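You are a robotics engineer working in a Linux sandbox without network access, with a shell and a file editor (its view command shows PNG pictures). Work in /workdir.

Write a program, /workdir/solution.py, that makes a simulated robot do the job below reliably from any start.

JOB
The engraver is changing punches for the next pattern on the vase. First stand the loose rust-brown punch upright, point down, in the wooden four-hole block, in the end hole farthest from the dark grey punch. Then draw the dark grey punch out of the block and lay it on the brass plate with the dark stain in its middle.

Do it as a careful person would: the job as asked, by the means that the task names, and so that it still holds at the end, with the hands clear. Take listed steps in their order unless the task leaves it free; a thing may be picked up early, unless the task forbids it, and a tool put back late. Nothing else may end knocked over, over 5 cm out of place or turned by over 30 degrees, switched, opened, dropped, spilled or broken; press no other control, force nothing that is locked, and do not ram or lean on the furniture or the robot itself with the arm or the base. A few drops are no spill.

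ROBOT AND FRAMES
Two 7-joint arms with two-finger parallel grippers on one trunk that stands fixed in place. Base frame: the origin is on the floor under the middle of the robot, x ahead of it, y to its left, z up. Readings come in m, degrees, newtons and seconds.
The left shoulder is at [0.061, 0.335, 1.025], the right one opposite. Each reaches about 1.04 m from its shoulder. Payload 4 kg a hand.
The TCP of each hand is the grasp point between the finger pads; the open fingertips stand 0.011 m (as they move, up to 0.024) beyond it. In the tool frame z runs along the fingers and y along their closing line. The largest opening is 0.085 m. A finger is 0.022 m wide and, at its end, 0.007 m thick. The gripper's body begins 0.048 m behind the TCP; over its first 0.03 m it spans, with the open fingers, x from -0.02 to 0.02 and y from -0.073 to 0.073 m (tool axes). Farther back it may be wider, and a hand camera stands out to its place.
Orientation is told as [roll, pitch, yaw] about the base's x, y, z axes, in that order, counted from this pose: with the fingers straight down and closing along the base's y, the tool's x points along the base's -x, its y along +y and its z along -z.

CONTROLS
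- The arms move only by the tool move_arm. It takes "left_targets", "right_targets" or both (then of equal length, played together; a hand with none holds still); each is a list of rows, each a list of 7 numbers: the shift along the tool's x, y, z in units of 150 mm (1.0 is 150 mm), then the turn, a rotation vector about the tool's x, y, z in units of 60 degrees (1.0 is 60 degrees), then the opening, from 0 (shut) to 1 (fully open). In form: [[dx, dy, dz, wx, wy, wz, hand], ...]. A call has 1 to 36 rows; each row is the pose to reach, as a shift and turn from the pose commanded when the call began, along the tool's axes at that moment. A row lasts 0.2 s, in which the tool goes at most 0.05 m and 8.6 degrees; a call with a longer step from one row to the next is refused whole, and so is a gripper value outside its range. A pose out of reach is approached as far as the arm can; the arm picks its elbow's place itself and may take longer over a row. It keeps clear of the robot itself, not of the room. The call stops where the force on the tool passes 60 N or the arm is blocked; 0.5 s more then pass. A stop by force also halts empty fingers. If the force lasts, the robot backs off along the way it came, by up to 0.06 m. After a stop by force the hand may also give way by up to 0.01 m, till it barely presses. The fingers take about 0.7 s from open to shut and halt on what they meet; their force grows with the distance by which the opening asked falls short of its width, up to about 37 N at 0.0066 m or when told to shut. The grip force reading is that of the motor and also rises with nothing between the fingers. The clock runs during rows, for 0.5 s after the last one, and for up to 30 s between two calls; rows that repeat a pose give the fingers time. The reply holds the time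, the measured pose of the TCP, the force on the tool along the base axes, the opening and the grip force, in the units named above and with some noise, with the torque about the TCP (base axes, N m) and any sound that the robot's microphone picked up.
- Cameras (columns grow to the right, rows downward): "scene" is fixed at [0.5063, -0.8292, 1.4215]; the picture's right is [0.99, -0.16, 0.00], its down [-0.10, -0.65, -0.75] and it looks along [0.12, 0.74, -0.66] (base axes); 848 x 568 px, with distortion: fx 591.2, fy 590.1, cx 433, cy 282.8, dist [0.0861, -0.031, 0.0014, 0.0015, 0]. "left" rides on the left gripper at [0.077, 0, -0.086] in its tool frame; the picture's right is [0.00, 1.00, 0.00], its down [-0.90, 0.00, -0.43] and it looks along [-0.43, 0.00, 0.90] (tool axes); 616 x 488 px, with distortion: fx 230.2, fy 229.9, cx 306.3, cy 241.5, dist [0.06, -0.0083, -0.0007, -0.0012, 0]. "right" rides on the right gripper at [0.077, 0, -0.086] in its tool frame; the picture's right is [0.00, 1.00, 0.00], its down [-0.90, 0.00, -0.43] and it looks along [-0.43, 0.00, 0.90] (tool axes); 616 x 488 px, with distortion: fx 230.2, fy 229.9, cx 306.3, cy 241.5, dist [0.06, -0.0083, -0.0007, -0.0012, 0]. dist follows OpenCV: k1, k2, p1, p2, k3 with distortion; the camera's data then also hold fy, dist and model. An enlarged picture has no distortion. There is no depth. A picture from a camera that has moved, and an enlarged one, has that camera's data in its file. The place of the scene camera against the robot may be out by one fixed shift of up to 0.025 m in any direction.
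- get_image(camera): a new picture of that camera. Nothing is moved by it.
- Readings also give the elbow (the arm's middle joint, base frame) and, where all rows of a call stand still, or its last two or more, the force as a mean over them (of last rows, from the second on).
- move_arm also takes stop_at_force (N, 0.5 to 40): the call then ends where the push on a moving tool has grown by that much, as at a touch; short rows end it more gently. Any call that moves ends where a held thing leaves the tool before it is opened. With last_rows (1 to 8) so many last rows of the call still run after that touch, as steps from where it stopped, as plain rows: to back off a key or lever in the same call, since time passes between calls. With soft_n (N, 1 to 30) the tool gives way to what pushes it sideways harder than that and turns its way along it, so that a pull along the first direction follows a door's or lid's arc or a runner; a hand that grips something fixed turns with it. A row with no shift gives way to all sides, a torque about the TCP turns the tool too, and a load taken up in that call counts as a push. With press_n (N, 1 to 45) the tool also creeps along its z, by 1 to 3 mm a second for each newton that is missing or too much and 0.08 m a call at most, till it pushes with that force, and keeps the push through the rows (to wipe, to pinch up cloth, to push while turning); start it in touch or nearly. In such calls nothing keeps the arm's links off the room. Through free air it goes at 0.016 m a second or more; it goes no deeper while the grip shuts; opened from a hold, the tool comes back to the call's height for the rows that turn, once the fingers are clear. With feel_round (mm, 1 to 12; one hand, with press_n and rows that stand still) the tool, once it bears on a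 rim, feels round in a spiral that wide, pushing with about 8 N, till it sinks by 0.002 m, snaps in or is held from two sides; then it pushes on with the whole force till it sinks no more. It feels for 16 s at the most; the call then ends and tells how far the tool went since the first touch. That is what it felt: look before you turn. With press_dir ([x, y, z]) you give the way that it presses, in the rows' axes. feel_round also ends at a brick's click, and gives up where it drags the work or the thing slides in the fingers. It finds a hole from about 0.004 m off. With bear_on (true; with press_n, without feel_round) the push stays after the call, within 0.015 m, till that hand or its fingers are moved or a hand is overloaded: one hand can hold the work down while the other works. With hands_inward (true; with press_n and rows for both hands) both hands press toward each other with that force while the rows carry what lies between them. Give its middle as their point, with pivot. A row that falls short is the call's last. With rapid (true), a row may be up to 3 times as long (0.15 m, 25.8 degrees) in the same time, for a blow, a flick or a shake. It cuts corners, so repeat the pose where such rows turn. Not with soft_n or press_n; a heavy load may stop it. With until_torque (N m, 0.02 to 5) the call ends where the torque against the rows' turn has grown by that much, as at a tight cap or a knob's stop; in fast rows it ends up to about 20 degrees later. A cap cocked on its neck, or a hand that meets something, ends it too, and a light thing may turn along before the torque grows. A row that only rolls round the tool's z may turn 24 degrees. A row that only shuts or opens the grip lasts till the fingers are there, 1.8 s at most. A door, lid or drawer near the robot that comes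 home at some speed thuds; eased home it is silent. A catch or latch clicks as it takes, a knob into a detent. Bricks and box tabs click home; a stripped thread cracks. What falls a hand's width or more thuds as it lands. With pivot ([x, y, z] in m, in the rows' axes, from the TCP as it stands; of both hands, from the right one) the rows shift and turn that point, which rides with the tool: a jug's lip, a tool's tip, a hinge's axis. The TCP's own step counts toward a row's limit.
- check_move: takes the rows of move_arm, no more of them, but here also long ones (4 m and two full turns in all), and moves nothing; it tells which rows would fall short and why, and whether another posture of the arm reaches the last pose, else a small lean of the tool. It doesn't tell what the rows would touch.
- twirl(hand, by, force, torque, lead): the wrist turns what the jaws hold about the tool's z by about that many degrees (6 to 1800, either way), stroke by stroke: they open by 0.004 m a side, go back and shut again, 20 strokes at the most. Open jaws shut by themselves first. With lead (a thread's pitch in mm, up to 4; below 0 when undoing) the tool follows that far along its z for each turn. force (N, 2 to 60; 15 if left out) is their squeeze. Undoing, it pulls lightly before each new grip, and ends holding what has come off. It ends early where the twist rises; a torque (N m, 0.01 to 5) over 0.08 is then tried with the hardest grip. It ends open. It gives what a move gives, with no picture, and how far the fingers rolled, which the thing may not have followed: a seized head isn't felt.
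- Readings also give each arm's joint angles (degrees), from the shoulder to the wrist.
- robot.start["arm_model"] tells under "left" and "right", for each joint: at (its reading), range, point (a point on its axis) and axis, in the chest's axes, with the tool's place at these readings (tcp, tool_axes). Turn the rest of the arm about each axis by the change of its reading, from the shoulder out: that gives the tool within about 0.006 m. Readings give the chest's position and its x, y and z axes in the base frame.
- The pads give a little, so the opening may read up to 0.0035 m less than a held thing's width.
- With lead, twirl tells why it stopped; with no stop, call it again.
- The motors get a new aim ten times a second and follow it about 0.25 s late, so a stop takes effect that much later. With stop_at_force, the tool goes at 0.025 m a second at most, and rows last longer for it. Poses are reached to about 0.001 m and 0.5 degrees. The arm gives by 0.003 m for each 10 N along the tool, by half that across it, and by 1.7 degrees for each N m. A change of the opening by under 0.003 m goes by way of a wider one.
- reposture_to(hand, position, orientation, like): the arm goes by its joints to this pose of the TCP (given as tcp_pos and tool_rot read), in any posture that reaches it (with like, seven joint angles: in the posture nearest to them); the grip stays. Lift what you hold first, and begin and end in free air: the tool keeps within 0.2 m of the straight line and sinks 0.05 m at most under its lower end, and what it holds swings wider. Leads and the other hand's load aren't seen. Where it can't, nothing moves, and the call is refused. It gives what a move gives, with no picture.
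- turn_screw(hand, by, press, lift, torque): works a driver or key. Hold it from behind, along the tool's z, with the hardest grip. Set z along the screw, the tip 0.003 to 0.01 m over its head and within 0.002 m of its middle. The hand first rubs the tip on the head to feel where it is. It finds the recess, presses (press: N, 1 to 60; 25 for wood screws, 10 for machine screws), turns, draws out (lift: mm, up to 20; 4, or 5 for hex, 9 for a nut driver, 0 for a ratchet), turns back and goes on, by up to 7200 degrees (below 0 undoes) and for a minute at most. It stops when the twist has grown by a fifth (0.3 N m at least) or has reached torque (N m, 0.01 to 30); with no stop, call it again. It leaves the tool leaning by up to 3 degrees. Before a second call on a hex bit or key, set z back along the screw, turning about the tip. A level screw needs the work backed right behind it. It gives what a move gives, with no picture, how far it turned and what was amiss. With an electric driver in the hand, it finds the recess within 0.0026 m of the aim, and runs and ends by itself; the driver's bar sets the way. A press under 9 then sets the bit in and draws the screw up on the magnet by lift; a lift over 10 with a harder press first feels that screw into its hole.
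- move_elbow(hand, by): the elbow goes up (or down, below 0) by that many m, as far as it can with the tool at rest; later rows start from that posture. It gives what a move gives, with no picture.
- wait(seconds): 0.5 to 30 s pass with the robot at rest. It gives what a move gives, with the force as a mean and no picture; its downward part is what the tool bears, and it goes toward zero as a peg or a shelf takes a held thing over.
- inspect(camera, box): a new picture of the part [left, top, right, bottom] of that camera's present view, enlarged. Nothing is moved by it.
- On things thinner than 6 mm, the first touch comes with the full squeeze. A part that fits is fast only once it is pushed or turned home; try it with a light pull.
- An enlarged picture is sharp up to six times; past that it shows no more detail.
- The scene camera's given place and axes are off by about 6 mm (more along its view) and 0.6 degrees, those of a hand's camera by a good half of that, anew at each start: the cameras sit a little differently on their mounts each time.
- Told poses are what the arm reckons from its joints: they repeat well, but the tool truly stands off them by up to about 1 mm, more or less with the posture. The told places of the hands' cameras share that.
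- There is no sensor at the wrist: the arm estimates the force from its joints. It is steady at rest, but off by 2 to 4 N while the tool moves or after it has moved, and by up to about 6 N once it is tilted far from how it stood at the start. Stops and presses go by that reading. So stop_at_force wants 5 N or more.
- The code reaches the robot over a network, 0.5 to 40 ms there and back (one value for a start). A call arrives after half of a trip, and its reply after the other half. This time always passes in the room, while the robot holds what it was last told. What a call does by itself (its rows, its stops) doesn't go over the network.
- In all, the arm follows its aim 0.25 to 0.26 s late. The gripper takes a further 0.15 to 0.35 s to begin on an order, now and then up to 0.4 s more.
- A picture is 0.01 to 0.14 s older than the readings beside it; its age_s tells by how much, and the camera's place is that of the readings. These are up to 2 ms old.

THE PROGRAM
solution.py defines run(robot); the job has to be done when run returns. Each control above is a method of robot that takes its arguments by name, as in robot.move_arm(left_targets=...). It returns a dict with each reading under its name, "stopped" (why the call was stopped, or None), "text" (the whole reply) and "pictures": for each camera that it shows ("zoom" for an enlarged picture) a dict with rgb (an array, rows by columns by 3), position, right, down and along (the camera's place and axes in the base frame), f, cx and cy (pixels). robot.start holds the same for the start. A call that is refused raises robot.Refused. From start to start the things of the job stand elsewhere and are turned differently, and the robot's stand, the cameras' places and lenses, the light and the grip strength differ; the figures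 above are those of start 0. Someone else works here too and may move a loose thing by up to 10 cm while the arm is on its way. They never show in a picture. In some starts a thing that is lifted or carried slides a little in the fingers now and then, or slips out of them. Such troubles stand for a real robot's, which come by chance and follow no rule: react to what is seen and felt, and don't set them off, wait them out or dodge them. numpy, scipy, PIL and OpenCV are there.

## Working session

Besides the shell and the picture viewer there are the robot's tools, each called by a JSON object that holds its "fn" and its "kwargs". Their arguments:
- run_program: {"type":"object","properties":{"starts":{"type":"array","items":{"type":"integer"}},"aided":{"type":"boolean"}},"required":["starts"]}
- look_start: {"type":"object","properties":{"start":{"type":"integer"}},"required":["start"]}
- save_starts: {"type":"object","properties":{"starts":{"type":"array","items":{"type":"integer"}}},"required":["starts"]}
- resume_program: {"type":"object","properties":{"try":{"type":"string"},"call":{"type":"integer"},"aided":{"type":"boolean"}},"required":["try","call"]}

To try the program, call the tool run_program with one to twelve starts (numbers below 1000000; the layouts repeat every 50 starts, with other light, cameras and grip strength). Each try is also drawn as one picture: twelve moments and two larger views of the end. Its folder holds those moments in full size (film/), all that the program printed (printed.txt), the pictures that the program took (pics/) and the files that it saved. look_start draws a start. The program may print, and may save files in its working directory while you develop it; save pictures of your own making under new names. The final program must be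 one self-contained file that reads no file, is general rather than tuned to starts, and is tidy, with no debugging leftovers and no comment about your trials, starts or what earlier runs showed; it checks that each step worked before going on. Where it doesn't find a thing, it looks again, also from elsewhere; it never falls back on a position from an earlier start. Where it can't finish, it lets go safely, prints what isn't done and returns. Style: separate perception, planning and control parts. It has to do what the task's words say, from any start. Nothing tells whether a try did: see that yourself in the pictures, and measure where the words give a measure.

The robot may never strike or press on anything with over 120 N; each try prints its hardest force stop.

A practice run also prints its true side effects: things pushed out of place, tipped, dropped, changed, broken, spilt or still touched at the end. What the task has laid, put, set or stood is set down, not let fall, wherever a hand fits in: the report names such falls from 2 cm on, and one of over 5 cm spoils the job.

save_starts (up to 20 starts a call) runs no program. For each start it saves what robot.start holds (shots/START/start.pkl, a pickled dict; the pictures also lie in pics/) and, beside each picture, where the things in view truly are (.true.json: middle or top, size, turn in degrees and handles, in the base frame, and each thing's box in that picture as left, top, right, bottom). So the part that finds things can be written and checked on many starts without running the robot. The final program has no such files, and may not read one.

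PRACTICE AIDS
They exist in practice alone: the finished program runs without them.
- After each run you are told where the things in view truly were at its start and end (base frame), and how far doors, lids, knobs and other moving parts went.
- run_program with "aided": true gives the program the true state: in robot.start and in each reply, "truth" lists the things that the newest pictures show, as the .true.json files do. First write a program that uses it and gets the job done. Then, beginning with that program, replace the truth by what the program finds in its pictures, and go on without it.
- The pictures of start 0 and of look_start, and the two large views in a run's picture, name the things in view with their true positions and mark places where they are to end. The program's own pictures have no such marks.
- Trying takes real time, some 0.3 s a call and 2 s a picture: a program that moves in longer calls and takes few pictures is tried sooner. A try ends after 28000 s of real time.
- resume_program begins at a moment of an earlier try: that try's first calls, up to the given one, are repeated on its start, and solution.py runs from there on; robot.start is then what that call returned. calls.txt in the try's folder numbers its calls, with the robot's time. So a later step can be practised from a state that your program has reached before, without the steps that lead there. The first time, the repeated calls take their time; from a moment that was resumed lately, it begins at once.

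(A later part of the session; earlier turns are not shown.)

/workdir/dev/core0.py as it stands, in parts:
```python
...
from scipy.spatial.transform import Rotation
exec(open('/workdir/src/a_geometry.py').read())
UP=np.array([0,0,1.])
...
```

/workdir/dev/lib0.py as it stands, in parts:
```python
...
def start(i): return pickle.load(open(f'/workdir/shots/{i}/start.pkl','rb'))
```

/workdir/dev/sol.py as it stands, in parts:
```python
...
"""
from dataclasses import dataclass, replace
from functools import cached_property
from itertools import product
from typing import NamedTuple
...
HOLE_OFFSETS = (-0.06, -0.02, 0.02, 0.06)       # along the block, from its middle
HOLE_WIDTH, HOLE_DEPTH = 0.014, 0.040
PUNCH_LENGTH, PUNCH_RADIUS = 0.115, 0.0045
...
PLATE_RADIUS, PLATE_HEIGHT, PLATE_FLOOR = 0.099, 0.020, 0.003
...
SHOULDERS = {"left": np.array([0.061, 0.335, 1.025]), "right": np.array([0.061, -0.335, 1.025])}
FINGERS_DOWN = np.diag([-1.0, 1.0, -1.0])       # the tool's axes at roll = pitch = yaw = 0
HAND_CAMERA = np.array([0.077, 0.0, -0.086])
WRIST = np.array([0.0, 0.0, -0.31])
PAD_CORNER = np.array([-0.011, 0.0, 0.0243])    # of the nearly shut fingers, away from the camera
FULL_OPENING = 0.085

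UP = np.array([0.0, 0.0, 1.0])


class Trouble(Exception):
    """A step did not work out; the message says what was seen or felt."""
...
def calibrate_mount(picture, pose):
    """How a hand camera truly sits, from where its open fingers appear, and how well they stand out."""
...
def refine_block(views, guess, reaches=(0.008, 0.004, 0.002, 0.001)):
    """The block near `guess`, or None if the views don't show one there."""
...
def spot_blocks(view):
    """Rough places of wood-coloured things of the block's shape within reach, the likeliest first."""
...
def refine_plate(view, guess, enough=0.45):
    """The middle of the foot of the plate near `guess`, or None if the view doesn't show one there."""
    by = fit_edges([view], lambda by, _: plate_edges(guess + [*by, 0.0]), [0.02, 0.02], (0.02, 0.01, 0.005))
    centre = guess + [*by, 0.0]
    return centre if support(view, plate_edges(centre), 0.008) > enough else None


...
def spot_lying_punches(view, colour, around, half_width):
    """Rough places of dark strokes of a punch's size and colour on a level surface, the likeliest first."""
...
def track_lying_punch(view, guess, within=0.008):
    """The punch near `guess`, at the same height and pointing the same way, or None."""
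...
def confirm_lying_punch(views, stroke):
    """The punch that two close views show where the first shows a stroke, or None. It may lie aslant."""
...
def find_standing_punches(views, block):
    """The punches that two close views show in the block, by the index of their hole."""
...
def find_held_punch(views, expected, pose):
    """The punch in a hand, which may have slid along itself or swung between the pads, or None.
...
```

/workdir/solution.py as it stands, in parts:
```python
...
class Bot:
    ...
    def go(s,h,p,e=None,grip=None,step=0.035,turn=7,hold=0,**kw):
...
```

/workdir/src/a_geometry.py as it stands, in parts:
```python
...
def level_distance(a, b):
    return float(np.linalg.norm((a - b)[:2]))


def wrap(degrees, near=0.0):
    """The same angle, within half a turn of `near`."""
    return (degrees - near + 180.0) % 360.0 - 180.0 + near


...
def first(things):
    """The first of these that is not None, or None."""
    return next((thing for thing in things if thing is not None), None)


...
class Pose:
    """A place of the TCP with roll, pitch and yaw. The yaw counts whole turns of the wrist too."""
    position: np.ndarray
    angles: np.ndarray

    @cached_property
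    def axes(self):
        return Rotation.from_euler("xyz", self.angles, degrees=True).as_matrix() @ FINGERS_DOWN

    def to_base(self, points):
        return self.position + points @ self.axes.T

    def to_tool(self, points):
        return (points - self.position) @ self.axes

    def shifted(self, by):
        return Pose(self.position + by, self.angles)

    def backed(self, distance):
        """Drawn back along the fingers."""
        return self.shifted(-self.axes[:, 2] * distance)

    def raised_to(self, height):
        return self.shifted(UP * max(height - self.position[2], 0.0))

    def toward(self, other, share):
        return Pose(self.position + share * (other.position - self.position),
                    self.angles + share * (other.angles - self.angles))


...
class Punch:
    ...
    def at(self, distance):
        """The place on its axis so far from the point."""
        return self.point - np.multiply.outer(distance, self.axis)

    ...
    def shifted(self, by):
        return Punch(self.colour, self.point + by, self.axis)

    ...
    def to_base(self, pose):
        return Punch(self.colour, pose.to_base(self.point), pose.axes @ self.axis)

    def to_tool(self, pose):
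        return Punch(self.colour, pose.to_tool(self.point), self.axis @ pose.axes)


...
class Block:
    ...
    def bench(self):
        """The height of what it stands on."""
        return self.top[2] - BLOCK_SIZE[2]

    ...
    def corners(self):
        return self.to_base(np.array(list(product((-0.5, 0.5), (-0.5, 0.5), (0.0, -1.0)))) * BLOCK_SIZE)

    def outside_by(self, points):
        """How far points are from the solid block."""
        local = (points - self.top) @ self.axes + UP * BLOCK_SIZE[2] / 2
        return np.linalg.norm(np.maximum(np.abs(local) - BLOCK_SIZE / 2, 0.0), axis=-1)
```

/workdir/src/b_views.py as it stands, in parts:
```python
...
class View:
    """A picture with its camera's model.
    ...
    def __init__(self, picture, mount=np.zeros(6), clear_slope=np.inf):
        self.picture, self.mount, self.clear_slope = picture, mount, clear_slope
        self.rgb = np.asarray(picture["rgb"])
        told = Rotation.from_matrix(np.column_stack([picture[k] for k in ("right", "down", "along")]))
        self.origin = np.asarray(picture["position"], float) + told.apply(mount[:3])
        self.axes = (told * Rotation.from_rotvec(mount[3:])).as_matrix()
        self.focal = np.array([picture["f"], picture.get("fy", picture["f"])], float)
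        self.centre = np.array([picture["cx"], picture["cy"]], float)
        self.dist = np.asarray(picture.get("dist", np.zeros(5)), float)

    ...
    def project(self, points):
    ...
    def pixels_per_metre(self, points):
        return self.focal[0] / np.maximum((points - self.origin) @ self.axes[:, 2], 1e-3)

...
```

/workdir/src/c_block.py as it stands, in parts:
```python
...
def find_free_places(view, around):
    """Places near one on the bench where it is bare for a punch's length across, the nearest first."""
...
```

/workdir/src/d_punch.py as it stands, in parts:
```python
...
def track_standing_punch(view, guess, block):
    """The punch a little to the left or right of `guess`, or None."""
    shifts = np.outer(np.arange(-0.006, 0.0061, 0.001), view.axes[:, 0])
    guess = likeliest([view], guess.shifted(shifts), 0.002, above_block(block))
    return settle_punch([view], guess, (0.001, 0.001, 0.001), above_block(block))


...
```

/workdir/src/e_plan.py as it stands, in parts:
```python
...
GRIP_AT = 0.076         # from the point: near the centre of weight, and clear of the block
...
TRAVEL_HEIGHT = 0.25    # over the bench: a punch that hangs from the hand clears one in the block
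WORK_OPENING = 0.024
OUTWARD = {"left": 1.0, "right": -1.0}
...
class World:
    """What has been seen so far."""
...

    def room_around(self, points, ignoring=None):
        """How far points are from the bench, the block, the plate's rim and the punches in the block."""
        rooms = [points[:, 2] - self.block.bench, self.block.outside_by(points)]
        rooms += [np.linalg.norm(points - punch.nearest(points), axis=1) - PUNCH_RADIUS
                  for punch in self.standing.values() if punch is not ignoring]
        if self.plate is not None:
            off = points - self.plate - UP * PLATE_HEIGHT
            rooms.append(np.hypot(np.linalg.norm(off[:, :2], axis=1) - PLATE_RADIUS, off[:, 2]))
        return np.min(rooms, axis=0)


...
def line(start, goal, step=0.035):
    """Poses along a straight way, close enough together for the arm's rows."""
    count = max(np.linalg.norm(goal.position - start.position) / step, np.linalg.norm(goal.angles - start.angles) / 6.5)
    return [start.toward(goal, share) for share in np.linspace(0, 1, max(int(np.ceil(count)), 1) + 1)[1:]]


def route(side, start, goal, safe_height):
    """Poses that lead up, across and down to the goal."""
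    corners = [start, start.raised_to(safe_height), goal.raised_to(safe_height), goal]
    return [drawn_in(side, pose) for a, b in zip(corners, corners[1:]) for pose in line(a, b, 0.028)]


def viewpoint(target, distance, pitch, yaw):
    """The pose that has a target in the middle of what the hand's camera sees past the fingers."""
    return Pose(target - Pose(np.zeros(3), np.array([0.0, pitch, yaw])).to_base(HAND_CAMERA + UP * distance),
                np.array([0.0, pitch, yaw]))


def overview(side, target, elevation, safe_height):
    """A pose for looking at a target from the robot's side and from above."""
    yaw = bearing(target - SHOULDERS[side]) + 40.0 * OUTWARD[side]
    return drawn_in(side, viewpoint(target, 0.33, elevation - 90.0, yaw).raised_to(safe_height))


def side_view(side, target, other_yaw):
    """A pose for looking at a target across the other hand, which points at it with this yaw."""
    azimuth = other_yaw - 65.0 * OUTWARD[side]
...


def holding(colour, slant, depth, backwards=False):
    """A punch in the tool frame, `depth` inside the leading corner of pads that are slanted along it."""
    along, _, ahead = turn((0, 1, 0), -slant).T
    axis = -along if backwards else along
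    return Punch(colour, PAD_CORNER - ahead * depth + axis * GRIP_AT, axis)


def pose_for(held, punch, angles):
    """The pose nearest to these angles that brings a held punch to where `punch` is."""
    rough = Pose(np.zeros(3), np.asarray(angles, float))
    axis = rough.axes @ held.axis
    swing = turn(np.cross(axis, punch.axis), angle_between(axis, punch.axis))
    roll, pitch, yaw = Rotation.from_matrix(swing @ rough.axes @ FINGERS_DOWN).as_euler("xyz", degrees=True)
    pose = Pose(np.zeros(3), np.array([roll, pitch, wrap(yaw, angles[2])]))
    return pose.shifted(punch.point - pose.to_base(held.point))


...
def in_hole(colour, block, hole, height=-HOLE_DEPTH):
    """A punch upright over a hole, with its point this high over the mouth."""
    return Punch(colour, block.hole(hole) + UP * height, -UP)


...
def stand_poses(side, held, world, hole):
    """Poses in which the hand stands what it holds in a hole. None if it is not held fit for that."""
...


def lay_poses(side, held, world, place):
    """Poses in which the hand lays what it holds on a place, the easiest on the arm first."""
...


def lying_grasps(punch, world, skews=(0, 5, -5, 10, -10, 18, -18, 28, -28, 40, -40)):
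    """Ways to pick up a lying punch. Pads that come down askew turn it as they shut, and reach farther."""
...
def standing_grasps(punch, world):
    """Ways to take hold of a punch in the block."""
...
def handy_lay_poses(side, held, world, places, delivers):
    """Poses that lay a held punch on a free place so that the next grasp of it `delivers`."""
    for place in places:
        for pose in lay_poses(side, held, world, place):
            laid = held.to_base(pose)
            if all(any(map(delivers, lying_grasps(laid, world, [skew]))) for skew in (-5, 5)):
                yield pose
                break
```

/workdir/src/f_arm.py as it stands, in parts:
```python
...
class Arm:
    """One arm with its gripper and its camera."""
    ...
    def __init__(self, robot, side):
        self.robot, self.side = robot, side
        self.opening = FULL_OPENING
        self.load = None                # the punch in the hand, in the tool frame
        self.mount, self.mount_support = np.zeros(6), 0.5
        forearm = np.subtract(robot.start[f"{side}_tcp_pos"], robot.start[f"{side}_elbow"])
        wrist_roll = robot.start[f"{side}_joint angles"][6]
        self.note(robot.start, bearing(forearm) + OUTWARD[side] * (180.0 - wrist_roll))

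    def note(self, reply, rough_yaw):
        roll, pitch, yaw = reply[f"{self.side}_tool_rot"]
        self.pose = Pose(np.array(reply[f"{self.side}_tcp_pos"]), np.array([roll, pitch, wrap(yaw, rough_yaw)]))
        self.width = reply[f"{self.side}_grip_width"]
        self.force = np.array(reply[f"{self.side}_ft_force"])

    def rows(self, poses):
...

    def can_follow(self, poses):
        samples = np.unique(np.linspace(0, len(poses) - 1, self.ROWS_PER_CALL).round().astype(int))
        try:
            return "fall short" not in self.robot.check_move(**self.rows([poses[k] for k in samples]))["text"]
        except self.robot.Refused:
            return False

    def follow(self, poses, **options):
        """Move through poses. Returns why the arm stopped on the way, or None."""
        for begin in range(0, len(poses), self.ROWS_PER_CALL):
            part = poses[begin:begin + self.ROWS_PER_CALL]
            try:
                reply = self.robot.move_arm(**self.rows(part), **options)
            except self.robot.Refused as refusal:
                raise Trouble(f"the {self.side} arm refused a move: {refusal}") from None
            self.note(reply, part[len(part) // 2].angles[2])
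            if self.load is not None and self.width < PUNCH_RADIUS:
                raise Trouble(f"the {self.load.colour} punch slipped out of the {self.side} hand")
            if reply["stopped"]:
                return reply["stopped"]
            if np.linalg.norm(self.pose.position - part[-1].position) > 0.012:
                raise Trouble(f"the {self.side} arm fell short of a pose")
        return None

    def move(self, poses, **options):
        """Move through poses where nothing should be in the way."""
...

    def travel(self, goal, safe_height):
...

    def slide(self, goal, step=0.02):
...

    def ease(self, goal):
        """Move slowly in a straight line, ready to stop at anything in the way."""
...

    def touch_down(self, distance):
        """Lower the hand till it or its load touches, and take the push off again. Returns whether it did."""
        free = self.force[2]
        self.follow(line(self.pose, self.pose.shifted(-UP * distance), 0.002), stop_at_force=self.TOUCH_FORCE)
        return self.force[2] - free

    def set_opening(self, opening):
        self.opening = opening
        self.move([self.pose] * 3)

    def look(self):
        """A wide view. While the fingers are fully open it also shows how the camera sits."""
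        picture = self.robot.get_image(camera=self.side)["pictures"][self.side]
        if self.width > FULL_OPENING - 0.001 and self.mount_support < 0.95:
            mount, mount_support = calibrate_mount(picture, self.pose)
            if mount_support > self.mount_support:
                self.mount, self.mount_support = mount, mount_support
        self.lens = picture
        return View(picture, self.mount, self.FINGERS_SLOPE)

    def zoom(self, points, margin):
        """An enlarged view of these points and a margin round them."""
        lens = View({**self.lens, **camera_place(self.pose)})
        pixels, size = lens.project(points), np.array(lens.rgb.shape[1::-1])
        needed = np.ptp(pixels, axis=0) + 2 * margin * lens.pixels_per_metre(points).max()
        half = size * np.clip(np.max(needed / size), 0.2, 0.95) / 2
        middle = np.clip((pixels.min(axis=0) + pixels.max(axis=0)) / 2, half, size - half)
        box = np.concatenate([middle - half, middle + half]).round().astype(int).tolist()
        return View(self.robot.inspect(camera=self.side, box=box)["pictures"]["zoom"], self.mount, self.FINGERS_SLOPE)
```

```bash
cd /workdir && python3 - <<'P'
s=open('src/0_head.py').read()
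s=s.replace("import dataclass, replace","import dataclass, field, replace")
s=s.replace('''WRIST = np''','''HAND_CAMERA_AXES = np.array([[0.0, 1.0, 0.0], [-0.9027, 0.0, -0.4302], [-0.4302, 0.0, 0.9027]]).T
WRIST = np''')
s=s.replace('''UP = np.array([0.0, 0.0, 1.0])
''','''UP = np.array([0.0, 0.0, 1.0])
CAMERA_AXES = ("right", "down", "along")
''')
open('src/0_head.py','w').write(s)
s=open('src/b_views.py').read()
s=s.replace('''for k in ("right", "down", "along")]''','''for name in CAMERA_AXES]''').replace("[picture[k] for name","[picture[name] for name")
open('src/b_views.py','w').write(s)

s=open('src/a_geometry.py').read()
s=s.replace('''    @cached_property
    def axes(self):
        return Rotation.from_euler''','''    @classmethod
    def from_axes(cls, axes, rough_yaw):
        """The pose at the origin that has these axes."""
        roll, pitch, yaw = Rotation.from_matrix(axes @ FINGERS_DOWN).as_euler("xyz", degrees=True)
        return cls(np.zeros(3), np.array([roll, pitch, wrap(yaw, rough_yaw)]))

    @cached_property
    def axes(self):
        return Rotation.from_euler''')
s=s.replace('''    def backed(self''','''    def putting(self, point, place):
        """Shifted so that a point of the tool frame comes to a place."""
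        return self.shifted(place - self.to_base(point))

    def backed(self''')
open('src/a_geometry.py','w').write(s)

s=open('src/e_plan.py').read()
s=s.replace('''    return Pose(target - Pose(np.zeros(3), np.array([0.0, pitch, yaw])).to_base(HAND_CAMERA + UP * distance),
                np.array([0.0, pitch, yaw]))
''','''    return Pose(target, np.array([0.0, pitch, yaw])).putting(HAND_CAMERA + [0.0, 0.0, distance], target)
''')
s=s.replace('''    roll, pitch, yaw = Rotation.from_matrix(swing @ rough.axes @ FINGERS_DOWN).as_euler("xyz", degrees=True)
    pose = Pose(np.zeros(3), np.array([roll, pitch, wrap(yaw, angles[2])]))
    return pose.shifted(punch.point - pose.to_base(held.point))
''','''    return Pose.from_axes(swing @ rough.axes, angles[2]).putting(held.point, punch.point)
''')
s=s.replace('''def holding(''','''def rest_pose(side, safe_height):
    """A pose out of the other arm's way."""
    return Pose(np.array([0.48, 0.48 * OUTWARD[side], safe_height + 0.03]), np.array([0.0, 0.0, 70.0 * OUTWARD[side]]))


def holding(''')
s=s.replace('''    def room_around(''','''    def see_block(self, block):
        """Take over a new sighting of the block. Its holes keep their numbers and their punches."""
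        if self.block is not None:
            block = Block(block.top, self.block.yaw + wrap(2 * (block.yaw - self.block.yaw)) / 2)
            self.standing = {hole: punch.shifted(block.hole(hole) - self.block.hole(hole))
                             for hole, punch in self.standing.items()}
        self.block, self.safe_height = block, block.bench + TRAVEL_HEIGHT

    def on_bench(self, place):
        return np.array([place[0], place[1], self.block.bench])

    def room_around(''')
s=s.replace("if all(any(map(delivers, lying_grasps(laid, world, [skew]))) for skew in (-5, 5)):","if all(any(delivers(grasp.side, grasp.held) for grasp in lying_grasps(laid, world, [skew]))\n                   for skew in (-5, 5)):")
open('src/e_plan.py','w').write(s)

s=open('src/f_arm.py').read()
a=s.index('    def touch_down'); 
s=s[:a]+'''    def touch_down(self, distance):
        """Lower the hand by up to this distance. Returns whether it or its load touched something."""
        poses = line(self.pose, self.pose.shifted(-UP * distance), 0.002)
        return self.follow(poses, stop_at_force=self.TOUCH_FORCE) is not None

    def set_opening(self, opening):
        self.opening = opening
        self.move([self.pose] * 3)

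    def release(self, opening):
        self.load = None
        self.set_opening(opening)

    def view_of(self, picture):
        """The view in a picture just taken. Its camera's place tells the pose more steadily than the readings."""
        axes = np.column_stack([picture[name] for name in CAMERA_AXES]) @ HAND_CAMERA_AXES.T
        self.pose = Pose.from_axes(axes, self.pose.angles[2]).putting(HAND_CAMERA, picture["position"])
        return View(picture, self.mount, self.FINGERS_SLOPE)

    def look(self):
        """A wide view. While the fingers are fully open it also shows how the camera sits."""
        view = self.view_of(self.robot.get_image(camera=self.side)["pictures"][self.side])
        if self.width > FULL_OPENING - 0.001 and self.mount_support < 0.95:
            mount, mount_support = calibrate_mount(view.picture, self.pose)
            if mount_support > self.mount_support:
                self.mount, self.mount_support = mount, mount_support
        return self.view_of(view.picture)

    def zoom(self, points, margin):
        """An enlarged view of these points and a margin round them."""
        lens = View({**self.robot.start["pictures"][self.side], "position": self.pose.to_base(HAND_CAMERA),
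                     **dict(zip(CAMERA_AXES, (self.pose.axes @ HAND_CAMERA_AXES).T))}, self.mount)
        pixels, size = lens.project(points), np.array(lens.rgb.shape[1::-1])
        needed = np.ptp(pixels, axis=0) + 2 * margin * lens.pixels_per_metre(points).max()
        half = size * np.clip(np.max(needed / size), 0.2, 0.95) / 2
        middle = np.clip((pixels.min(axis=0) + pixels.max(axis=0)) / 2, half, size - half)
        box = np.concatenate([middle - half, middle + half]).round().astype(int).tolist()
        return self.view_of(self.robot.inspect(camera=self.side, box=box)["pictures"]["zoom"])
'''
s=s.replace('''        self.force = np.array(reply[f"{self.side}_ft_force"])
''','')
s=s.replace('''            return "fall short" not in self.robot.check_move(**self.rows([poses[k] for k in samples]))["text"]''','''            return "fall short" not in self.robot.check_move(**self.rows([poses[k] for k in samples]))["text"]''')
s=s.replace('''                raise Trouble(f"the {self.load.colour} punch slipped out of the {self.side} hand")''','''                self.load = None
                raise Trouble(f"the punch slipped out of the {self.side} hand")''')
s+='''

class Arms:
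    """Both arms: one works at a time, while the other rests or watches."""

    def __init__(self, robot, world):
        self.world = world
        self.by_side = {side: Arm(robot, side) for side in OUTWARD}

    def __iter__(self):
        return iter(self.by_side.values())

    def other(self, arm):
        return first(each for each in self if each is not arm)

    def rest(self, arm):
        pose = rest_pose(arm.side, self.world.safe_height)
        if np.linalg.norm(arm.pose.position - pose.position) > 0.08:
            arm.travel(pose, self.world.safe_height)

    def use(self, side):
        """The arm on this side, with the other one out of its way."""
        self.rest(self.other(self.by_side[side]))
        return self.by_side[side]

    def nearest(self, place):
        """The arm to look at a place with: one that holds a punch stays over the bench."""
        return self.use(min(self, key=lambda arm: (arm.load is None, level_distance(place, SHOULDERS[arm.side]))).side)
'''
open('src/f_arm.py','w').write(s)
P
cat > src/g_job.py <<'E'
# ======================================================================================
# The job: looking, handling, and checking
# ======================================================================================

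class Scout:
    """Takes the cameras to where they see a thing, and keeps the world up to date."""
    SEARCH = [(0.0, 0.2), (0.0, -0.25), (0.0, 0.5), (0.0, -0.55), (0.2, 0.15), (0.2, -0.15), (-0.12, 0.1), (-0.12, -0.1)]

    def __init__(self, robot, arms, world):
        self.robot, self.arms, self.world = robot, arms, world

    def scene(self):
        return View(self.robot.get_image(camera="scene")["pictures"]["scene"])

    def over(self, arm, place, elevation, aside=0.0):
        """Bring a hand's camera to where it looks down on a place."""
        pose = overview(arm.side, place, elevation, self.world.safe_height)
        if arm.load is None:
            arm.opening = FULL_OPENING
        arm.travel(pose.shifted(pose.axes[:, 1] * aside), self.world.safe_height)
        return arm

    def stereo(self, arm, points, elevation):
        """Two enlarged views of these points, from places side by side."""
        return [self.over(arm, points.mean(axis=0), elevation, aside).zoom(points, 0.03) for aside in (-0.06, 0.06)]

    def wide_views(self, likely_places):
        """Views of the likely places, then of the rest of the bench, each with its arm and its place."""
        others = (self.world.block.top + (x, y, 0.0) for x, y in self.SEARCH)
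        for place in map(self.world.on_bench, chain(likely_places, others)):
            arm = self.over(self.arms.nearest(place), place, 70.0)
            yield arm, arm.look(), place

    def block_places(self):
        if self.world.block is not None:
            yield self.world.block.top
        yield from (block.top for block in spot_blocks(self.scene()))
        yield from (np.array([0.7, y, self.world.safe_height - TRAVEL_HEIGHT]) for y in (0.0, 0.3, -0.3))

    def find_block(self, elevation):
        """See where the block is and what stands in it."""
        world = self.world
        for place in self.block_places():
            arm = self.over(self.arms.nearest(place), place, elevation)
            block = self.block_in(arm.look())
            if block is None:
                continue
            world.see_block(block)
            heads = [block.hole(hole) + UP * (PUNCH_LENGTH - HOLE_DEPTH) for hole in (0, -1)]
            views = self.stereo(arm, np.vstack([block.corners(), heads]), elevation)
            block = refine_block(views, block)
            if block is not None:
                world.see_block(block)
                world.standing = find_standing_punches(views, world.block)
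                return
        raise Trouble("the four-hole block is nowhere to be seen")

    def block_in(self, view):
        """The block in a wide view, where it was or elsewhere, or None."""
        return (self.world.block and refine_block([view], self.world.block)) or find_block(view)

    def find_punch(self, colour, likely_places):
        """A punch, in the block or lying loose."""
        block = self.world.block
        standing = first(punch for punch in self.world.standing.values() if punch.colour == colour)
        if standing is not None:
            return standing
        for arm, view, place in self.wide_views(likely_places):
            strokes = spot_lying_punches(view, colour, place, 0.35)[:3]
            strokes += [stroke for stroke in spot_lying_punches(view, colour, block.top, 0.15)
                        if block.outside_by(stroke.middle) < 0.01][:2]
            for stroke in strokes:
                punch = confirm_lying_punch(self.stereo(arm, stroke.at(np.array([0.0, PUNCH_LENGTH])), 70.0), stroke)
                if punch is not None:
                    return punch
        raise Trouble(f"the {colour} punch is nowhere to be seen")

    def plate_places(self):
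        if self.world.plate is not None:
            yield self.world.plate
        plate = find_plate(self.scene(), self.world.on_bench(self.world.block.top))
        if plate is not None:
            yield plate

    def find_plate(self):
        plate = first(find_plate(view, place) for _, view, place in self.wide_views(self.plate_places()))
        if plate is None:
            raise Trouble("the stained brass plate is nowhere to be seen")
        self.world.plate = plate

    def free_places(self):
        """Bare places on the bench, beside the block."""
        for _, view, place in islice(self.wide_views([]), 4):
            yield from find_free_places(view, place)[:60]

    def check_load(self, arm):
        """See how the punch lies in the hand, as far as the hand's own camera shows it."""
        view = arm.zoom(arm.load.to_base(arm.pose).at(np.array([0.0, GRIP_AT])), 0.03)
        self.update_load(arm, [view])

    def watch_load(self, arm, watcher):
        """See how the held punch stands to the block, from the hand itself and from the side."""
        world = self.world
        lower_end = arm.load.to_base(arm.pose).at(np.array([0.0, GRIP_AT]))
        side = watcher.zoom(np.vstack([world.block.corners(), lower_end]), 0.02)
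        block = refine_block([side], world.block)
        if block is None or level_distance(block.top, world.block.top) > 0.008:
            block = self.block_in(watcher.look())
            if block is None:
                raise Trouble("the block is out of sight")
            world.see_block(Block(np.array([*block.top[:2], world.block.top[2]]), block.yaw))
        own_block = refine_block([arm.look()], world.block) or world.block
        own = arm.zoom(lower_end, 0.03)
        self.update_load(arm, [own.shifted(world.block.top - own_block.top), side.shifted(world.block.top - block.top)])

    @staticmethod
    def update_load(arm, views):
        punch = find_held_punch(views, arm.load.to_base(arm.pose), arm.pose)
        if punch is None:
            raise Trouble(f"the punch doesn't show as it should in the {arm.side} hand")
        arm.load = punch.to_tool(arm.pose)


class Handler:
    """Picks punches up and sets them down, looking again just before each touch."""
    HIGH, LOW = 0.07, 0.015         # of a point over its hole
    PAST = 0.016                    # how far a touch aims past what it expects

    def __init__(self, arms, scout, world):
        self.arms, self.scout, self.world = arms, scout, world

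    def reaches(self, side, pose):
        arm = self.arms.use(side)
        return arm.can_follow(route(side, arm.pose, pose, self.world.safe_height))

    def hover(self, arm, poses, height):
        """Go to this height over the first of the poses that the arm can reach."""
        pose = first(pose for pose in poses if self.reaches(arm.side, pose))
        if pose is None:
            raise Trouble(f"the {arm.side} arm has no way to set the punch down there")
        arm.travel(pose.shifted(UP * height), self.world.safe_height)

    def pick(self, punch, delivers):
        """Pick a punch up, if possible with a grasp that `delivers`. Returns the arm that holds it."""
        hole = first(hole for hole, standing in self.world.standing.items() if standing is punch)
        grasps = lying_grasps(punch, self.world) if hole is None else standing_grasps(punch, self.world)
        grasps = sorted(grasps, key=lambda grasp: not delivers(grasp.side, grasp.held))
        grasp = first(grasp for grasp in grasps if self.reaches(grasp.side, grasp.pose))
        if grasp is None:
            raise Trouble(f"no hand fits round the {punch.colour} punch where it is")
        arm = self.arms.use(grasp.side)
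        arm.opening = FULL_OPENING
        if hole is None:
            self.close_in_on_lying(arm, punch, grasp)
        else:
            self.close_in_on_standing(arm, hole, grasp)
        arm.set_opening(0.0)
        if not 0.7 < arm.width / (2 * PUNCH_RADIUS) < 1.7:
            arm.set_opening(grasp.opening)
            raise Trouble(f"the fingers shut to {arm.width:.4f} m, which is not the punch")
        arm.load = grasp.held
        self.world.standing.pop(hole, None)
        arm.slide(arm.pose.shifted(UP * (HOLE_DEPTH + 0.02)), 0.008)
        self.scout.check_load(arm)
        return arm

    def close_in_on_lying(self, arm, punch, grasp):
        def corrected(pose, punch):
            seen = track_lying_punch(arm.zoom(punch.at(np.array([0.0, PUNCH_LENGTH])), 0.025), punch)
            if seen is None:
                raise Trouble(f"the {punch.colour} punch no longer lies where it did")
            return pose.shifted(seen.at(GRIP_AT) - punch.at(GRIP_AT)), seen

        arm.travel(grasp.pose.backed(0.08), self.world.safe_height)
        arm.look()
        pose, punch = corrected(grasp.pose, punch)
        arm.opening = grasp.opening
        arm.slide(pose.shifted(UP * 0.035))
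        pose, punch = corrected(pose, punch)
        arm.ease(pose.shifted(UP * 0.014))
        pose, punch = corrected(pose, punch)
        arm.slide(pose.shifted(UP * 0.012))
        if not arm.touch_down(0.012 + self.PAST):
            arm.slide(pose.shifted(-UP * 0.002))
        if arm.pose.position[2] > pose.position[2] + 0.006:
            raise Trouble("the fingers met something before they were down beside the punch")

    def close_in_on_standing(self, arm, hole, grasp):
        world = self.world
        planned = world.standing[hole]
        arm.travel(grasp.pose.backed(0.07).shifted(UP * 0.05), world.safe_height)
        block = refine_block([arm.look()], world.block)
        if block is None or level_distance(block.top, world.block.top) > 0.008:
            raise Trouble("the block no longer stands where it did")
        world.see_block(block)
        punch = world.standing[hole]
        arm.opening = grasp.opening
        arm.ease(grasp.pose.shifted(punch.point - planned.point).backed(0.03))
        punch = track_standing_punch(arm.zoom(punch.at(np.array([HOLE_DEPTH, PUNCH_LENGTH])), 0.015), punch, block)
        if punch is None:
            raise Trouble(f"the {planned.colour} punch no longer stands where it did")
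        arm.ease(grasp.pose.shifted(punch.at(GRIP_AT) - planned.at(GRIP_AT)))

    def stand(self, arm, hole):
        """Stand the held punch in a hole."""
        world, watcher = self.world, self.arms.other(arm)
        self.hover(arm, stand_poses(arm.side, arm.load, world, hole), HOLE_DEPTH + self.HIGH)
        watcher.opening = FULL_OPENING
        if watcher.mount_support < 0.95:
            self.scout.over(watcher, world.on_bench(world.block.top) - (0.0, 0.3 * OUTWARD[arm.side], 0.0), 70.0).look()
        watcher.travel(side_view(watcher.side, world.block.hole(hole) + UP * 0.02, arm.pose.angles[2]), world.safe_height)
        for _ in range(3):
            self.aim_at_hole(arm, watcher, hole)
            arm.touch_down(self.LOW + HOLE_DEPTH + self.PAST)
            depth = world.block.top[2] - arm.load.to_base(arm.pose).point[2]
            if abs(depth - HOLE_DEPTH) < 0.006:
                arm.release(1.5 * WORK_OPENING)
                arm.slide(arm.pose.backed(0.06), 0.01)
                return
            arm.slide(arm.pose.shifted(UP * (depth + self.LOW)), 0.008)
        raise Trouble(f"the punch stopped {depth:.3f} m deep in its hole")

    def aim_at_hole(self, arm, watcher, hole):
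        """Bring the held punch upright just over a hole."""
        world = self.world
        for _ in range(8):
            self.scout.watch_load(arm, watcher)
            if not stand_poses(arm.side, arm.load, world, hole):
                raise Trouble("the punch has slid too far in the fingers to be stood up")
            punch = arm.load.to_base(arm.pose)
            off = punch.point - world.block.hole(hole)
            if np.linalg.norm(off[:2]) < 0.001 and off[2] < self.LOW + 0.005 and punch.lean < 1.5:
                return
            near = np.linalg.norm(off[:2]) < 0.03
            aim = pose_for(arm.load, in_hole(punch.colour, world.block, hole, self.LOW if near else self.HIGH),
                           arm.pose.angles)
            if near:
                arm.ease(aim)
            else:
                arm.travel(aim, world.safe_height)
        raise Trouble("the punch doesn't come to rest over its hole")

    def lay_on_plate(self, arm):
        world = self.world
        for _ in range(4):
            expected = world.plate
            self.hover(arm, lay_poses(arm.side, arm.load, world, expected + UP * PLATE_FLOOR), 0.035)
            self.scout.check_load(arm)
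            world.plate = refine_plate(arm.look(), expected)
            if world.plate is None:
                world.plate = expected
                self.scout.find_plate()
            elif level_distance(world.plate, arm.load.to_base(arm.pose).middle) < 0.012:
                arm.slide(arm.pose.shifted((world.plate - arm.load.to_base(arm.pose).middle) * (1, 1, 0)))
                return self.lay(arm, world.plate[2] + PLATE_FLOOR)
        raise Trouble("the plate doesn't stay where it was seen")

    def lay_aside(self, arm, delivers):
        """Lay the held punch on a bare place, so that it can be picked up in a way that `delivers`."""
        self.hover(arm, handy_lay_poses(arm.side, arm.load, self.world, self.scout.free_places(), delivers), 0.035)
        self.lay(arm, self.world.block.bench)

    def lay(self, arm, surface):
        """Lower the held, level punch onto a surface at this height and let go."""
        def gap():
            return arm.load.to_base(arm.pose).middle[2] - PUNCH_RADIUS - surface

        for _ in range(3):
            if arm.touch_down(gap() + self.PAST) and gap() < 0.01:
                arm.release(WORK_OPENING)
                return arm.slide(arm.pose.shifted(UP * 0.05), 0.01)
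        raise Trouble(f"the punch came to rest {gap():.3f} m over where it should lie")


class Job:
    """Looks at how things stand, takes the step that is due, and looks again."""
    ROUNDS = 12
    UPRIGHT = 9.0

    def __init__(self, robot):
        self.world = World(safe_height=min(robot.start[f"{side}_tcp_pos"][2] for side in OUTWARD))
        self.arms = Arms(robot, self.world)
        self.scout = Scout(robot, self.arms, self.world)
        self.handler = Handler(self.arms, self.scout, self.world)
        self.hole = None                                # the one for the brown punch
        self.last_seen = {"brown": [], "grey": []}
        self.set_down = set()                           # the punches last let go of where they belong
        self.straightenings = 2
        self.undone = ["stand the brown punch in the block", "lay the grey punch on the plate"]

    def run(self):
        for number in range(self.ROUNDS):
            try:
                self.scout.find_block(elevation=(50.0, 55.0, 45.0)[number % 3])
                if not self.brown_stands():
                    self.bring("brown", self.can_stand, lambda arm: self.handler.stand(arm, self.hole))
                elif not self.grey_lies():
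                    self.bring("grey", self.can_lay, self.handler.lay_on_plate)
                else:
                    return
            except Trouble as trouble:
                print(f"Trouble: {trouble}.")
                self.recover()

    def can_stand(self, side, held):
        return bool(stand_poses(side, held, self.world, self.hole))

    def can_lay(self, side, held):
        return bool(lay_poses(side, held, self.world, self.world.plate + UP * PLATE_FLOOR))

    def brown_stands(self):
        standing = self.world.standing
        if self.hole is None:
            grey_hole = first(hole for hole, punch in standing.items() if punch.colour == "grey")
            if grey_hole is None:
                raise Trouble("no grey punch shows in the block")
            self.hole = 0 if HOLE_OFFSETS[grey_hole] > 0 else len(HOLE_OFFSETS) - 1
        punch = standing.get(self.hole)
        if punch is None or punch.colour != "brown" or "brown" not in self.set_down:
            return False
        if punch.lean > self.UPRIGHT and self.straightenings > 0:
            self.straightenings -= 1
            return False
        return True

    def grey_lies(self):
        self.scout.find_plate()
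        if "grey" not in self.set_down:
            return False
        off = self.scout.find_punch("grey", [self.world.plate]).middle - self.world.plate
        return np.linalg.norm(off[:2]) < 0.035 and off[2] < PLATE_HEIGHT

    def bring(self, colour, delivers, deliver):
        """Fetch a punch and deliver it, or else lay it where it can be fetched in a better way."""
        self.set_down.discard(colour)
        punch = self.scout.find_punch(colour, self.last_seen[colour])
        self.last_seen[colour] = [punch.middle]
        arm = self.handler.pick(punch, delivers)
        try:
            if delivers(arm.side, arm.load):
                deliver(arm)
                self.set_down.add(colour)
            else:
                self.handler.lay_aside(arm, delivers)
        finally:
            self.last_seen[colour] = [arm.pose.position]

    def recover(self):
        """Get the hands empty and up."""
        for arm in self.arms:
            try:
                arm.slide(arm.pose.raised_to(self.world.safe_height), 0.015)
                if arm.load is not None:
                    self.handler.lay_aside(arm, lambda side, held: True)
            except Trouble as trouble:
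                print(f"Trouble: {trouble}.")


def run(robot):
    job = Job(robot)
    job.run()
    for arm in job.arms:
        job.arms.rest(arm)
E
sed -i 's/from itertools import product/from itertools import chain, islice, product/' src/0_head.py
cat > dev/wrap.py <<'E'


# ---------------- development wrapper ----------------
import pickle as _pk, time as _tm, traceback as _tb
_run = run
class _Spy:
    def __init__(s, r):
        s._r = r; s.start = r.start; s.Refused = r.Refused; s.log = []; s.truth = {}; s.f = open('trace.txt', 'w'); s.n = 0; s.t = 0
    def say(s, *a): print(*a, file=s.f, flush=True)
    def __getattr__(s, name):
        def call(**kw):
            rep = getattr(s._r, name)(**kw); s.n += 1; s.t = rep.get('t', s.t)
            who = '<'.join(f.name for f in _tb.extract_stack()[-2:-9:-1] if f.name not in ('run', '<genexpr>', 'first', 'follow', 'move', '<listcomp>', '<lambda>', '<module>'))
            if name == 'move_arm':
                h = 'left' if 'left_targets' in kw else 'right'
                extra = [l for l in rep['text'].split('\n') if not l.startswith(('left_', 'right_', 't:', 'chest', 'left joints', 'right joints', 'stopped in'))]
                s.say(s.n, rep['t'], who, h, len(kw[h + '_targets']), rep[h + '_tcp_pos'], rep[h + '_tool_rot'], 'F', rep[h + '_ft_force'], 'w', rep[h + '_grip_width'], 'q', [round(q) for q in rep[h + '_joint angles']], (rep['stopped'] or '')[:110], extra or '')
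            elif name == 'check_move': s.say(s.n, 'check', who, rep['text'][:160].replace('\n', ' | '))
            else:
                s.say(s.n, name, who, kw)
                s.log.append(dict(n=s.n, who=who, cam=kw.get('camera'), pic=list(rep['pictures'].values())[0]))
            for t in rep.get('truth') or []:
                o = s.truth.get(t['name'])
                if o and 'centre' in t and t['name'] in ('engraving punch', 'dot punch', 'punch block', 'tarnished brass plate', 'wooden beater') and np.linalg.norm(np.subtract(o['centre'], t['centre'])) > 0.0015:
                    s.say('      TRUE', t['name'], t['centre'], t.get('yaw'), t.get('tilt'))
                s.truth[t['name']] = t
            return rep
        return call
def _fmt(x):
    r = lambda v, k=4: np.round(v, k).tolist()
    if isinstance(x, Punch): return f'{x.colour} mid {r(x.middle)} pt {r(x.point)} ax {r(x.axis, 3)} lean {x.lean:.1f}' if x.point.ndim == 1 else 'trials'
    if isinstance(x, Block): return f'block {r(x.top)} {x.yaw:.1f}'
    if isinstance(x, dict): return str({k: _fmt(v) for k, v in x.items()})
    if isinstance(x, (list, tuple)): return str([_fmt(v) for v in x[:4]])
    if isinstance(x, np.ndarray): return str(r(x))
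    return str(x)
def run(robot):
    spy = _Spy(robot); G = globals(); orig = {}; calls = []
    def watch(name):
        f = orig[name] = G[name]
        def g(*a, **k):
            out = f(*a, **k); spy.say('    ', name, _fmt(out))
            return out
        G[name] = g
    for n in ('calibrate_mount', 'refine_block', 'spot_blocks', 'find_plate', 'refine_plate', 'spot_lying_punches', 'track_lying_punch', 'confirm_lying_punch', 'find_standing_punches', 'track_standing_punch', 'find_held_punch'): watch(n)
    _p = print
    def loud(*a, **k):
        _p(*a, **k)
        if 'file' not in k: _p('PRINT', *a, file=spy.f, flush=True)
    G['print'] = loud
    try: (G.get('_scenario') or _run)(spy)
    finally:
        G.update(orig); del G['print']
        _pk.dump(spy.log, open('log.pkl', 'wb')); print('calls', spy.n, 'time', spy.t)
E
cat > dev/mk.sh <<'E'
#!/bin/bash
cd /workdir; dev/build.sh; cat dev/sol.py dev/wrap.py $1 > solution.py; python3 -m pyflakes solution.py 2>/dev/null; python3 -c "import ast;ast.parse(open('solution.py').read())"; wc -l dev/sol.py
E
chmod +x dev/mk.sh; dev/mk.sh
```

```text
1388 dev/sol.py
```

{"fn": "run_program", "kwargs": {"starts": [2], "aided": true}}

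```text
start 2: the program crashed; ended at 46 s after 35 calls; force stops 0; side effects: punch is still touched; picture: runs/005_start2/film.png
truly, at the start (base frame, m): engraving punch middle [0.671, 0.257, 0.724], turned -91.0 degrees; punch block hole top [0.7, -0.06, 0.732], turned -90.0 degrees; dot punch middle [0.704, 0.06, 0.789], turned -90.0 degrees; tarnished brass plate middle [0.678, -0.33, 0.73], turned 54.0 degrees; punch block middle [0.7, 0.0, 0.746], turned -90.0 degrees; wooden beater middle [0.72, 0.42, 0.736], turned 0.0 degrees; empty sachet middle [0.862, 0.203, 0.721], its own corners [[0.862, 0.241, 0.722], [0.855, 0.16, 0.721], [0.899, 0.211, 0.72], [0.899, 0.211, 0.72]], 100% lying open
truly, at the end (base frame, m): engraving punch middle [0.7, -0.06, 0.9], turned -168.0 degrees; punch block hole top [0.7, -0.06, 0.732], turned -90.0 degrees; dot punch middle [0.704, 0.06, 0.789], turned -90.0 degrees; tarnished brass plate middle [0.678, -0.33, 0.73], turned 54.0 degrees; punch block middle [0.7, 0.0, 0.746], turned -90.0 degrees; spanner middle [0.92, -0.25, 0.725], turned -85.0 degrees; empty sachet middle [0.862, 0.203, 0.721], its own corners [[0.862, 0.241, 0.722], [0.855, 0.16, 0.721], [0.899, 0.211, 0.72], [0.899, 0.211, 0.72]], 100% lying open
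~~~^^^^^^^^^^^^^^^^^^^^^^^^^^^^^^^^^^^^^^^^^^^^^^^^^^^^^^^^^^^^^^^^^^^^^^^^^
  File "solution.py", line 1366, in bring
    deliver(arm)
    ~~~~~~~^^^^^
  File "solution.py", line 1321, in <lambda>
    self.bring("brown", self.can_stand, lambda arm: self.handler.stand(arm, self.hole))
                                                    ~~~~~~~~~~~~~~~~~~^^^^^^^^^^^^^^^^
  File "solution.py", line 1238, in stand
    self.aim_at_hole(arm, watcher, hole)
    ~~~~~~~~~~~~~~~~^^^^^^^^^^^^^^^^^^^^
  File "solution.py", line 1252, in aim_at_hole
    self.scout.watch_load(arm, watcher)
    ~~~~~~~~~~~~~~~~~~~~~^^^^^^^^^^^^^^
  File "solution.py", line 1139, in watch_load
    self.update_load(arm, [own.shifted(world.block.top - own_block.top), side.shifted(world.block.top - block.top)])
    ~~~~~~~~~~~~~~~~^^^^^^^^^^^^^^^^^^^^^^^^^^^^^^^^^^^^^^^^^^^^^^^^^^^^^^^^^^^^^^^^^^^^^^^^^^^^^^^^^^^^^^^^^^^^^^^^
  File "solution.py", line 1143, in update_load
    punch = find_held_punch(views, arm.load.to_base(arm.pose), arm.pose)
  File "solution.py", line 1430, in g
    out = f(*a, **k); spy.say('    ', name, _fmt(out))
  File "solution.py", line 679, in find_held_punch
    return settle_punch(views, likeliest(views, trials, 0.002, beyond), spread, beyond)
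                               ~~~~~~~~~^^^^^^^^^^^^^^^^^^^^^^^^^^^^^^
  File "solution.py", line 563, in likeliest
    best = np.argmax(sum(support(view, punch_edges(trials, view, beyond), gap) for view in views))
                     ~~~^^^^^^^^^^^^^^^^^^^^^^^^^^^^^^^^^^^^^^^^^^^^^^^^^^^^^^^^^^^^^^^^^^^^^^^^^
  File "solution.py", line 563, in <genexpr>
    best = np.argmax(sum(support(view, punch_edges(trials, view, beyond), gap) for view in views))
                         ~~~~~~~^^^^^^^^^^^^^^^^^^^^^^^^^^^^^^^^^^^^^^^^^^^^^^
  File "solution.py", line 322, in support
    contrast, weights = view.contrast(edges, gap)
                        ~~~~~~~~~~~~~^^^^^^^^^^^^
  File "solution.py", line 299, in contrast
    rise = self.sample(edges.channel, pixels + step) - self.sample(edges.channel, pixels - step)
           ~~~~~~~~~~~^^^^^^^^^^^^^^^^^^^^^^^^^^^^^^
  File "solution.py", line 283, in sample
    values = cv2.remap(self.channels[channel], flat, None, cv2.INTER_LINEAR, borderMode=cv2.BORDER_REPLICATE)
cv2.error: OpenCV(4.12.0) /io/opencv/modules/imgproc/src/imgwarp.cpp:1713: error: (-215:Assertion failed) dst.cols < SHRT_MAX && dst.rows < SHRT_MAX && src.cols < SHRT_MAX && src.rows < SHRT_MAX in function 'remap'
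```

```bash
cd /workdir && wc -l src/*; cut -c1-250 runs/005_start2/trace.txt
```

```text
   43 src/0_head.py
  148 src/a_geometry.py
  154 src/b_views.py
  172 src/c_block.py
  154 src/d_punch.py
  203 src/e_plan.py
  137 src/f_arm.py
  363 src/g_job.py
 1374 total
1 get_image scene<block_places<find_block {'camera': 'scene'}
     spot_blocks ['block [0.6939, 0.0062, 0.7472] -89.8', 'block [1.0386, 0.3646, 1.0197] 61.6']
2 3.4 travel<rest<use<nearest<find_block right 13 [0.48, -0.4808, 1.0017] [0.1, 0.1, -70.1] F [0.0, 2.2, 0.3] w 0.0853 q [-44, 25, -36, 88, 15, 72, 116]  
3 5.9 travel<over<find_block left 10 [0.5973, -0.0154, 0.9838] [0.0, -39.9, 12.5] F [-1.5, -0.1, 0.0] w 0.0853 q [35, 37, -23, 82, 61, 59, 84]  
4 get_image look<find_block<_run_code {'camera': 'left'}
     calibrate_mount ['[0.0001, 0.0027, 0.0016, -0.0011, 0.0003, -0.0001]', '1.0']
     spot_blocks ['block [0.7034, 0.0003, 0.7686] -90.0']
     refine_block block [0.6997, 0.0002, 0.7711] -90.1
5 8.3 travel<over<stereo<find_block left 5 [0.6172, -0.0792, 1.0006] [0.1, -39.9, 12.4] F [0.8, -1.1, 0.4] w 0.0853 q [40, 44, -24, 66, 59, 67, 91]  
6 inspect zoom<stereo<find_block {'camera': 'left', 'box': [238, 23, 481, 215]}
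7 10.3 travel<over<stereo<find_block left 7 [0.5917, 0.0377, 1.0019] [-0.1, -40.2, 12.4] F [-0.2, -3.5, -0.6] w 0.0853 q [30, 31, -23, 90, 60, 55, 86]  
8 inspect zoom<stereo<find_block {'camera': 'left', 'box': [129, 18, 377, 214]}
     refine_block block [0.6996, 0.0007, 0.7714] -90.0
     find_standing_punches {0: 'grey mid [0.7041, 0.0609, 0.7889] pt [0.7008, 0.0611, 0.7315] ax [-0.058, 0.003, -0.998] lean 3.3'}
9 13.2 travel<over<wide_views<find_punch<bring left 9 [0.6898, 0.1951, 0.9748] [-0.1, -19.7, 28.3] F [-0.9, -0.5, 0.3] w 0.0853 q [5, 42, -28, 66, 37, 67, 115]  
10 get_image look<wide_views<find_punch<bring {'camera': 'left'}
     spot_lying_punches ['brown mid [0.6676, 0.2647, 0.7239] pt [0.6676, 0.3222, 0.7239] ax [0.0, 1.0, 0.0] lean 90.0', 'brown mid [0.6476, 0.4087, 0.7239] pt [0.7051, 0.4087, 0.7239] ax [1.0, 0.0, 0.0] lean 90.0', 'brown mid [0.7936, 0.4527, 0.7239]
     spot_lying_punches ['brown mid [0.7176, 0.0487, 0.7759] pt [0.6705, 0.0817, 0.7759] ax [-0.819, 0.574, 0.0] lean 90.0', 'brown mid [0.6996, 0.0927, 0.7759] pt [0.6423, 0.0977, 0.7759] ax [-0.996, 0.087, 0.0] lean 90.0']
11 14.7 travel<over<stereo<find_punch<bring left 3 [0.6907, 0.2078, 0.9794] [-0.4, -20.2, 33.1] F [-1.1, -1.8, -1.6] w 0.0853 q [6, 42, -26, 65, 37, 68, 111]  
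12 inspect zoom<stereo<find_punch<bring {'camera': 'left', 'box': [287, 73, 418, 176]}
13 16.6 travel<over<stereo<find_punch<bring left 7 [0.6243, 0.3084, 0.9804] [0.1, -19.9, 33.3] F [0.0, 0.2, -1.4] w 0.0853 q [-8, 31, -28, 85, 34, 58, 116]  
14 inspect zoom<stereo<find_punch<bring {'camera': 'left', 'box': [187, 72, 322, 179]}
     track_lying_punch brown mid [0.671, 0.267, 0.7241] pt [0.6718, 0.3245, 0.7246] ax [0.013, 1.0, 0.008] lean 90.4
     track_lying_punch brown mid [0.6709, 0.257, 0.724] pt [0.67, 0.1995, 0.7237] ax [-0.015, -1.0, -0.005] lean 89.7
     confirm_lying_punch brown mid [0.6707, 0.2572, 0.7243] pt [0.6704, 0.1998, 0.7223] ax [-0.006, -0.999, -0.036] lean 87.9
15 check can_follow<reaches<pick<bring every row is in reach
16 21.5 travel<close_in_on_lying<pick<bring left 19 [0.6712, 0.3144, 0.8171] [0.1, 27.9, 89.9] F [0.1, 0.1, 0.5] w 0.0853 q [-25, 61, -30, 62, -2, 64, 100]  
17 get_image look<close_in_on_lying<pick<bring {'camera': 'left'}
18 inspect zoom<corrected<close_in_on_lying<pick<bring {'camera': 'left', 'box': [189, 122, 424, 308]}
     track_lying_punch brown mid [0.6708, 0.2566, 0.7243] pt [0.67, 0.1992, 0.7222] ax [-0.014, -0.999, -0.037] lean 87.9
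19 22.7 slide<close_in_on_lying<pick<bring left 3 [0.6707, 0.2763, 0.7815] [0.3, 27.8, 89.7] F [1.3, -0.3, -0.1] w 0.0245 q [-21, 64, -29, 65, -2, 59, 98]  
20 inspect zoom<corrected<close_in_on_lying<pick<bring {'camera': 'left', 'box': [160, 145, 451, 376]}
     track_lying_punch brown mid [0.6705, 0.2567, 0.7243] pt [0.6697, 0.1992, 0.7223] ax [-0.014, -0.999, -0.036] lean 87.9
21 24.3 ease<close_in_on_lying<pick<bring left 5 [0.6705, 0.2763, 0.761] [-0.3, 28.1, 89.5] F [1.5, 1.1, 1.7] w 0.0245 q [-22, 65, -29, 66, -2, 56, 99]  
22 inspect zoom<corrected<close_in_on_lying<pick<bring {'camera': 'left', 'box': [140, 131, 473, 395]}
     track_lying_punch brown mid [0.6708, 0.2564, 0.7243] pt [0.67, 0.199, 0.7223] ax [-0.014, -0.999, -0.036] lean 88.0
23 25.1 slide<close_in_on_lying<pick<bring left 1 [0.6715, 0.2762, 0.7598] [0.2, 27.9, 89.7] F [0.0, -0.4, 1.1] w 0.0245 q [-21, 66, -29, 65, -2, 57, 99]  
24 27.7 touch_down<close_in_on_lying<pick<bring left 15 [0.6718, 0.276, 0.7462] [0.1, 27.9, 89.7] F [0.5, -0.9, 1.7] w 0.0245 q [-21, 67, -29, 65, -2, 56, 99] stopped in row 10 (left hand): the force on the tool changed by as much as was asked; the c
25 29.2 set_opening<pick<bring left 3 [0.6719, 0.2761, 0.7465] [0.1, 27.9, 89.7] F [2.4, 0.6, 2.1] w 0.0093 q [-21, 67, -29, 65, -2, 56, 99]  
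26 31.3 slide<pick<bring left 8 [0.6712, 0.2762, 0.806] [0.1, 27.9, 89.7] F [1.2, -0.1, -2.5] w 0.0093 q [-22, 62, -30, 64, -2, 61, 97]  
      TRUE engraving punch [0.671, 0.257, 0.784] -47.0 89
27 inspect zoom<check_load<pick<bring {'camera': 'left', 'box': [158, 110, 454, 345]}
     find_held_punch brown mid [0.6715, 0.2572, 0.7849] pt [0.6702, 0.1998, 0.7832] ax [-0.023, -0.999, -0.03] lean 88.3
28 check can_follow<reaches<hover<stand every row is in reach
29 37.2 travel<hover<stand<bring left 26 [0.6793, -0.064, 0.9196] [-2.1, -60.7, 13.5] F [-0.8, -0.8, -0.4] w 0.0093 q [52, 53, 2, 79, 82, 50, 57]  
      TRUE engraving punch [0.7, -0.06, 0.901] -168.0 1
30 40.3 travel<over<stand<bring right 13 [0.6906, -0.2911, 0.9745] [-0.2, -19.9, -36.5] F [0.5, 1.1, -0.4] w 0.0853 q [-6, 42, -34, 69, 42, 68, 111]  
31 get_image look<stand<bring {'camera': 'right'}
     calibrate_mount ['[0.001, 0.0001, -0.0012, -0.0051, -0.002, -0.0039]', '0.9111792871051214']
32 45.7 travel<stand<bring right 20 [0.6467, -0.3235, 0.8857] [0.5, 55.1, -101.2] F [-0.9, 1.2, 0.4] w 0.0853 q [-47, 66, -50, 74, -11, 60, 103]  
33 inspect zoom<watch_load<aim_at_hole<stand<bring {'camera': 'right', 'box': [155, 0, 446, 230]}
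     refine_block block [0.6992, 0.0011, 0.7713] -90.0
34 get_image look<watch_load<aim_at_hole<stand<bring {'camera': 'left'}
     refine_block block [0.6995, 0.0005, 0.771] -90.0
35 inspect zoom<watch_load<aim_at_hole<stand<bring {'camera': 'left', 'box': [155, 109, 456, 348]}
```

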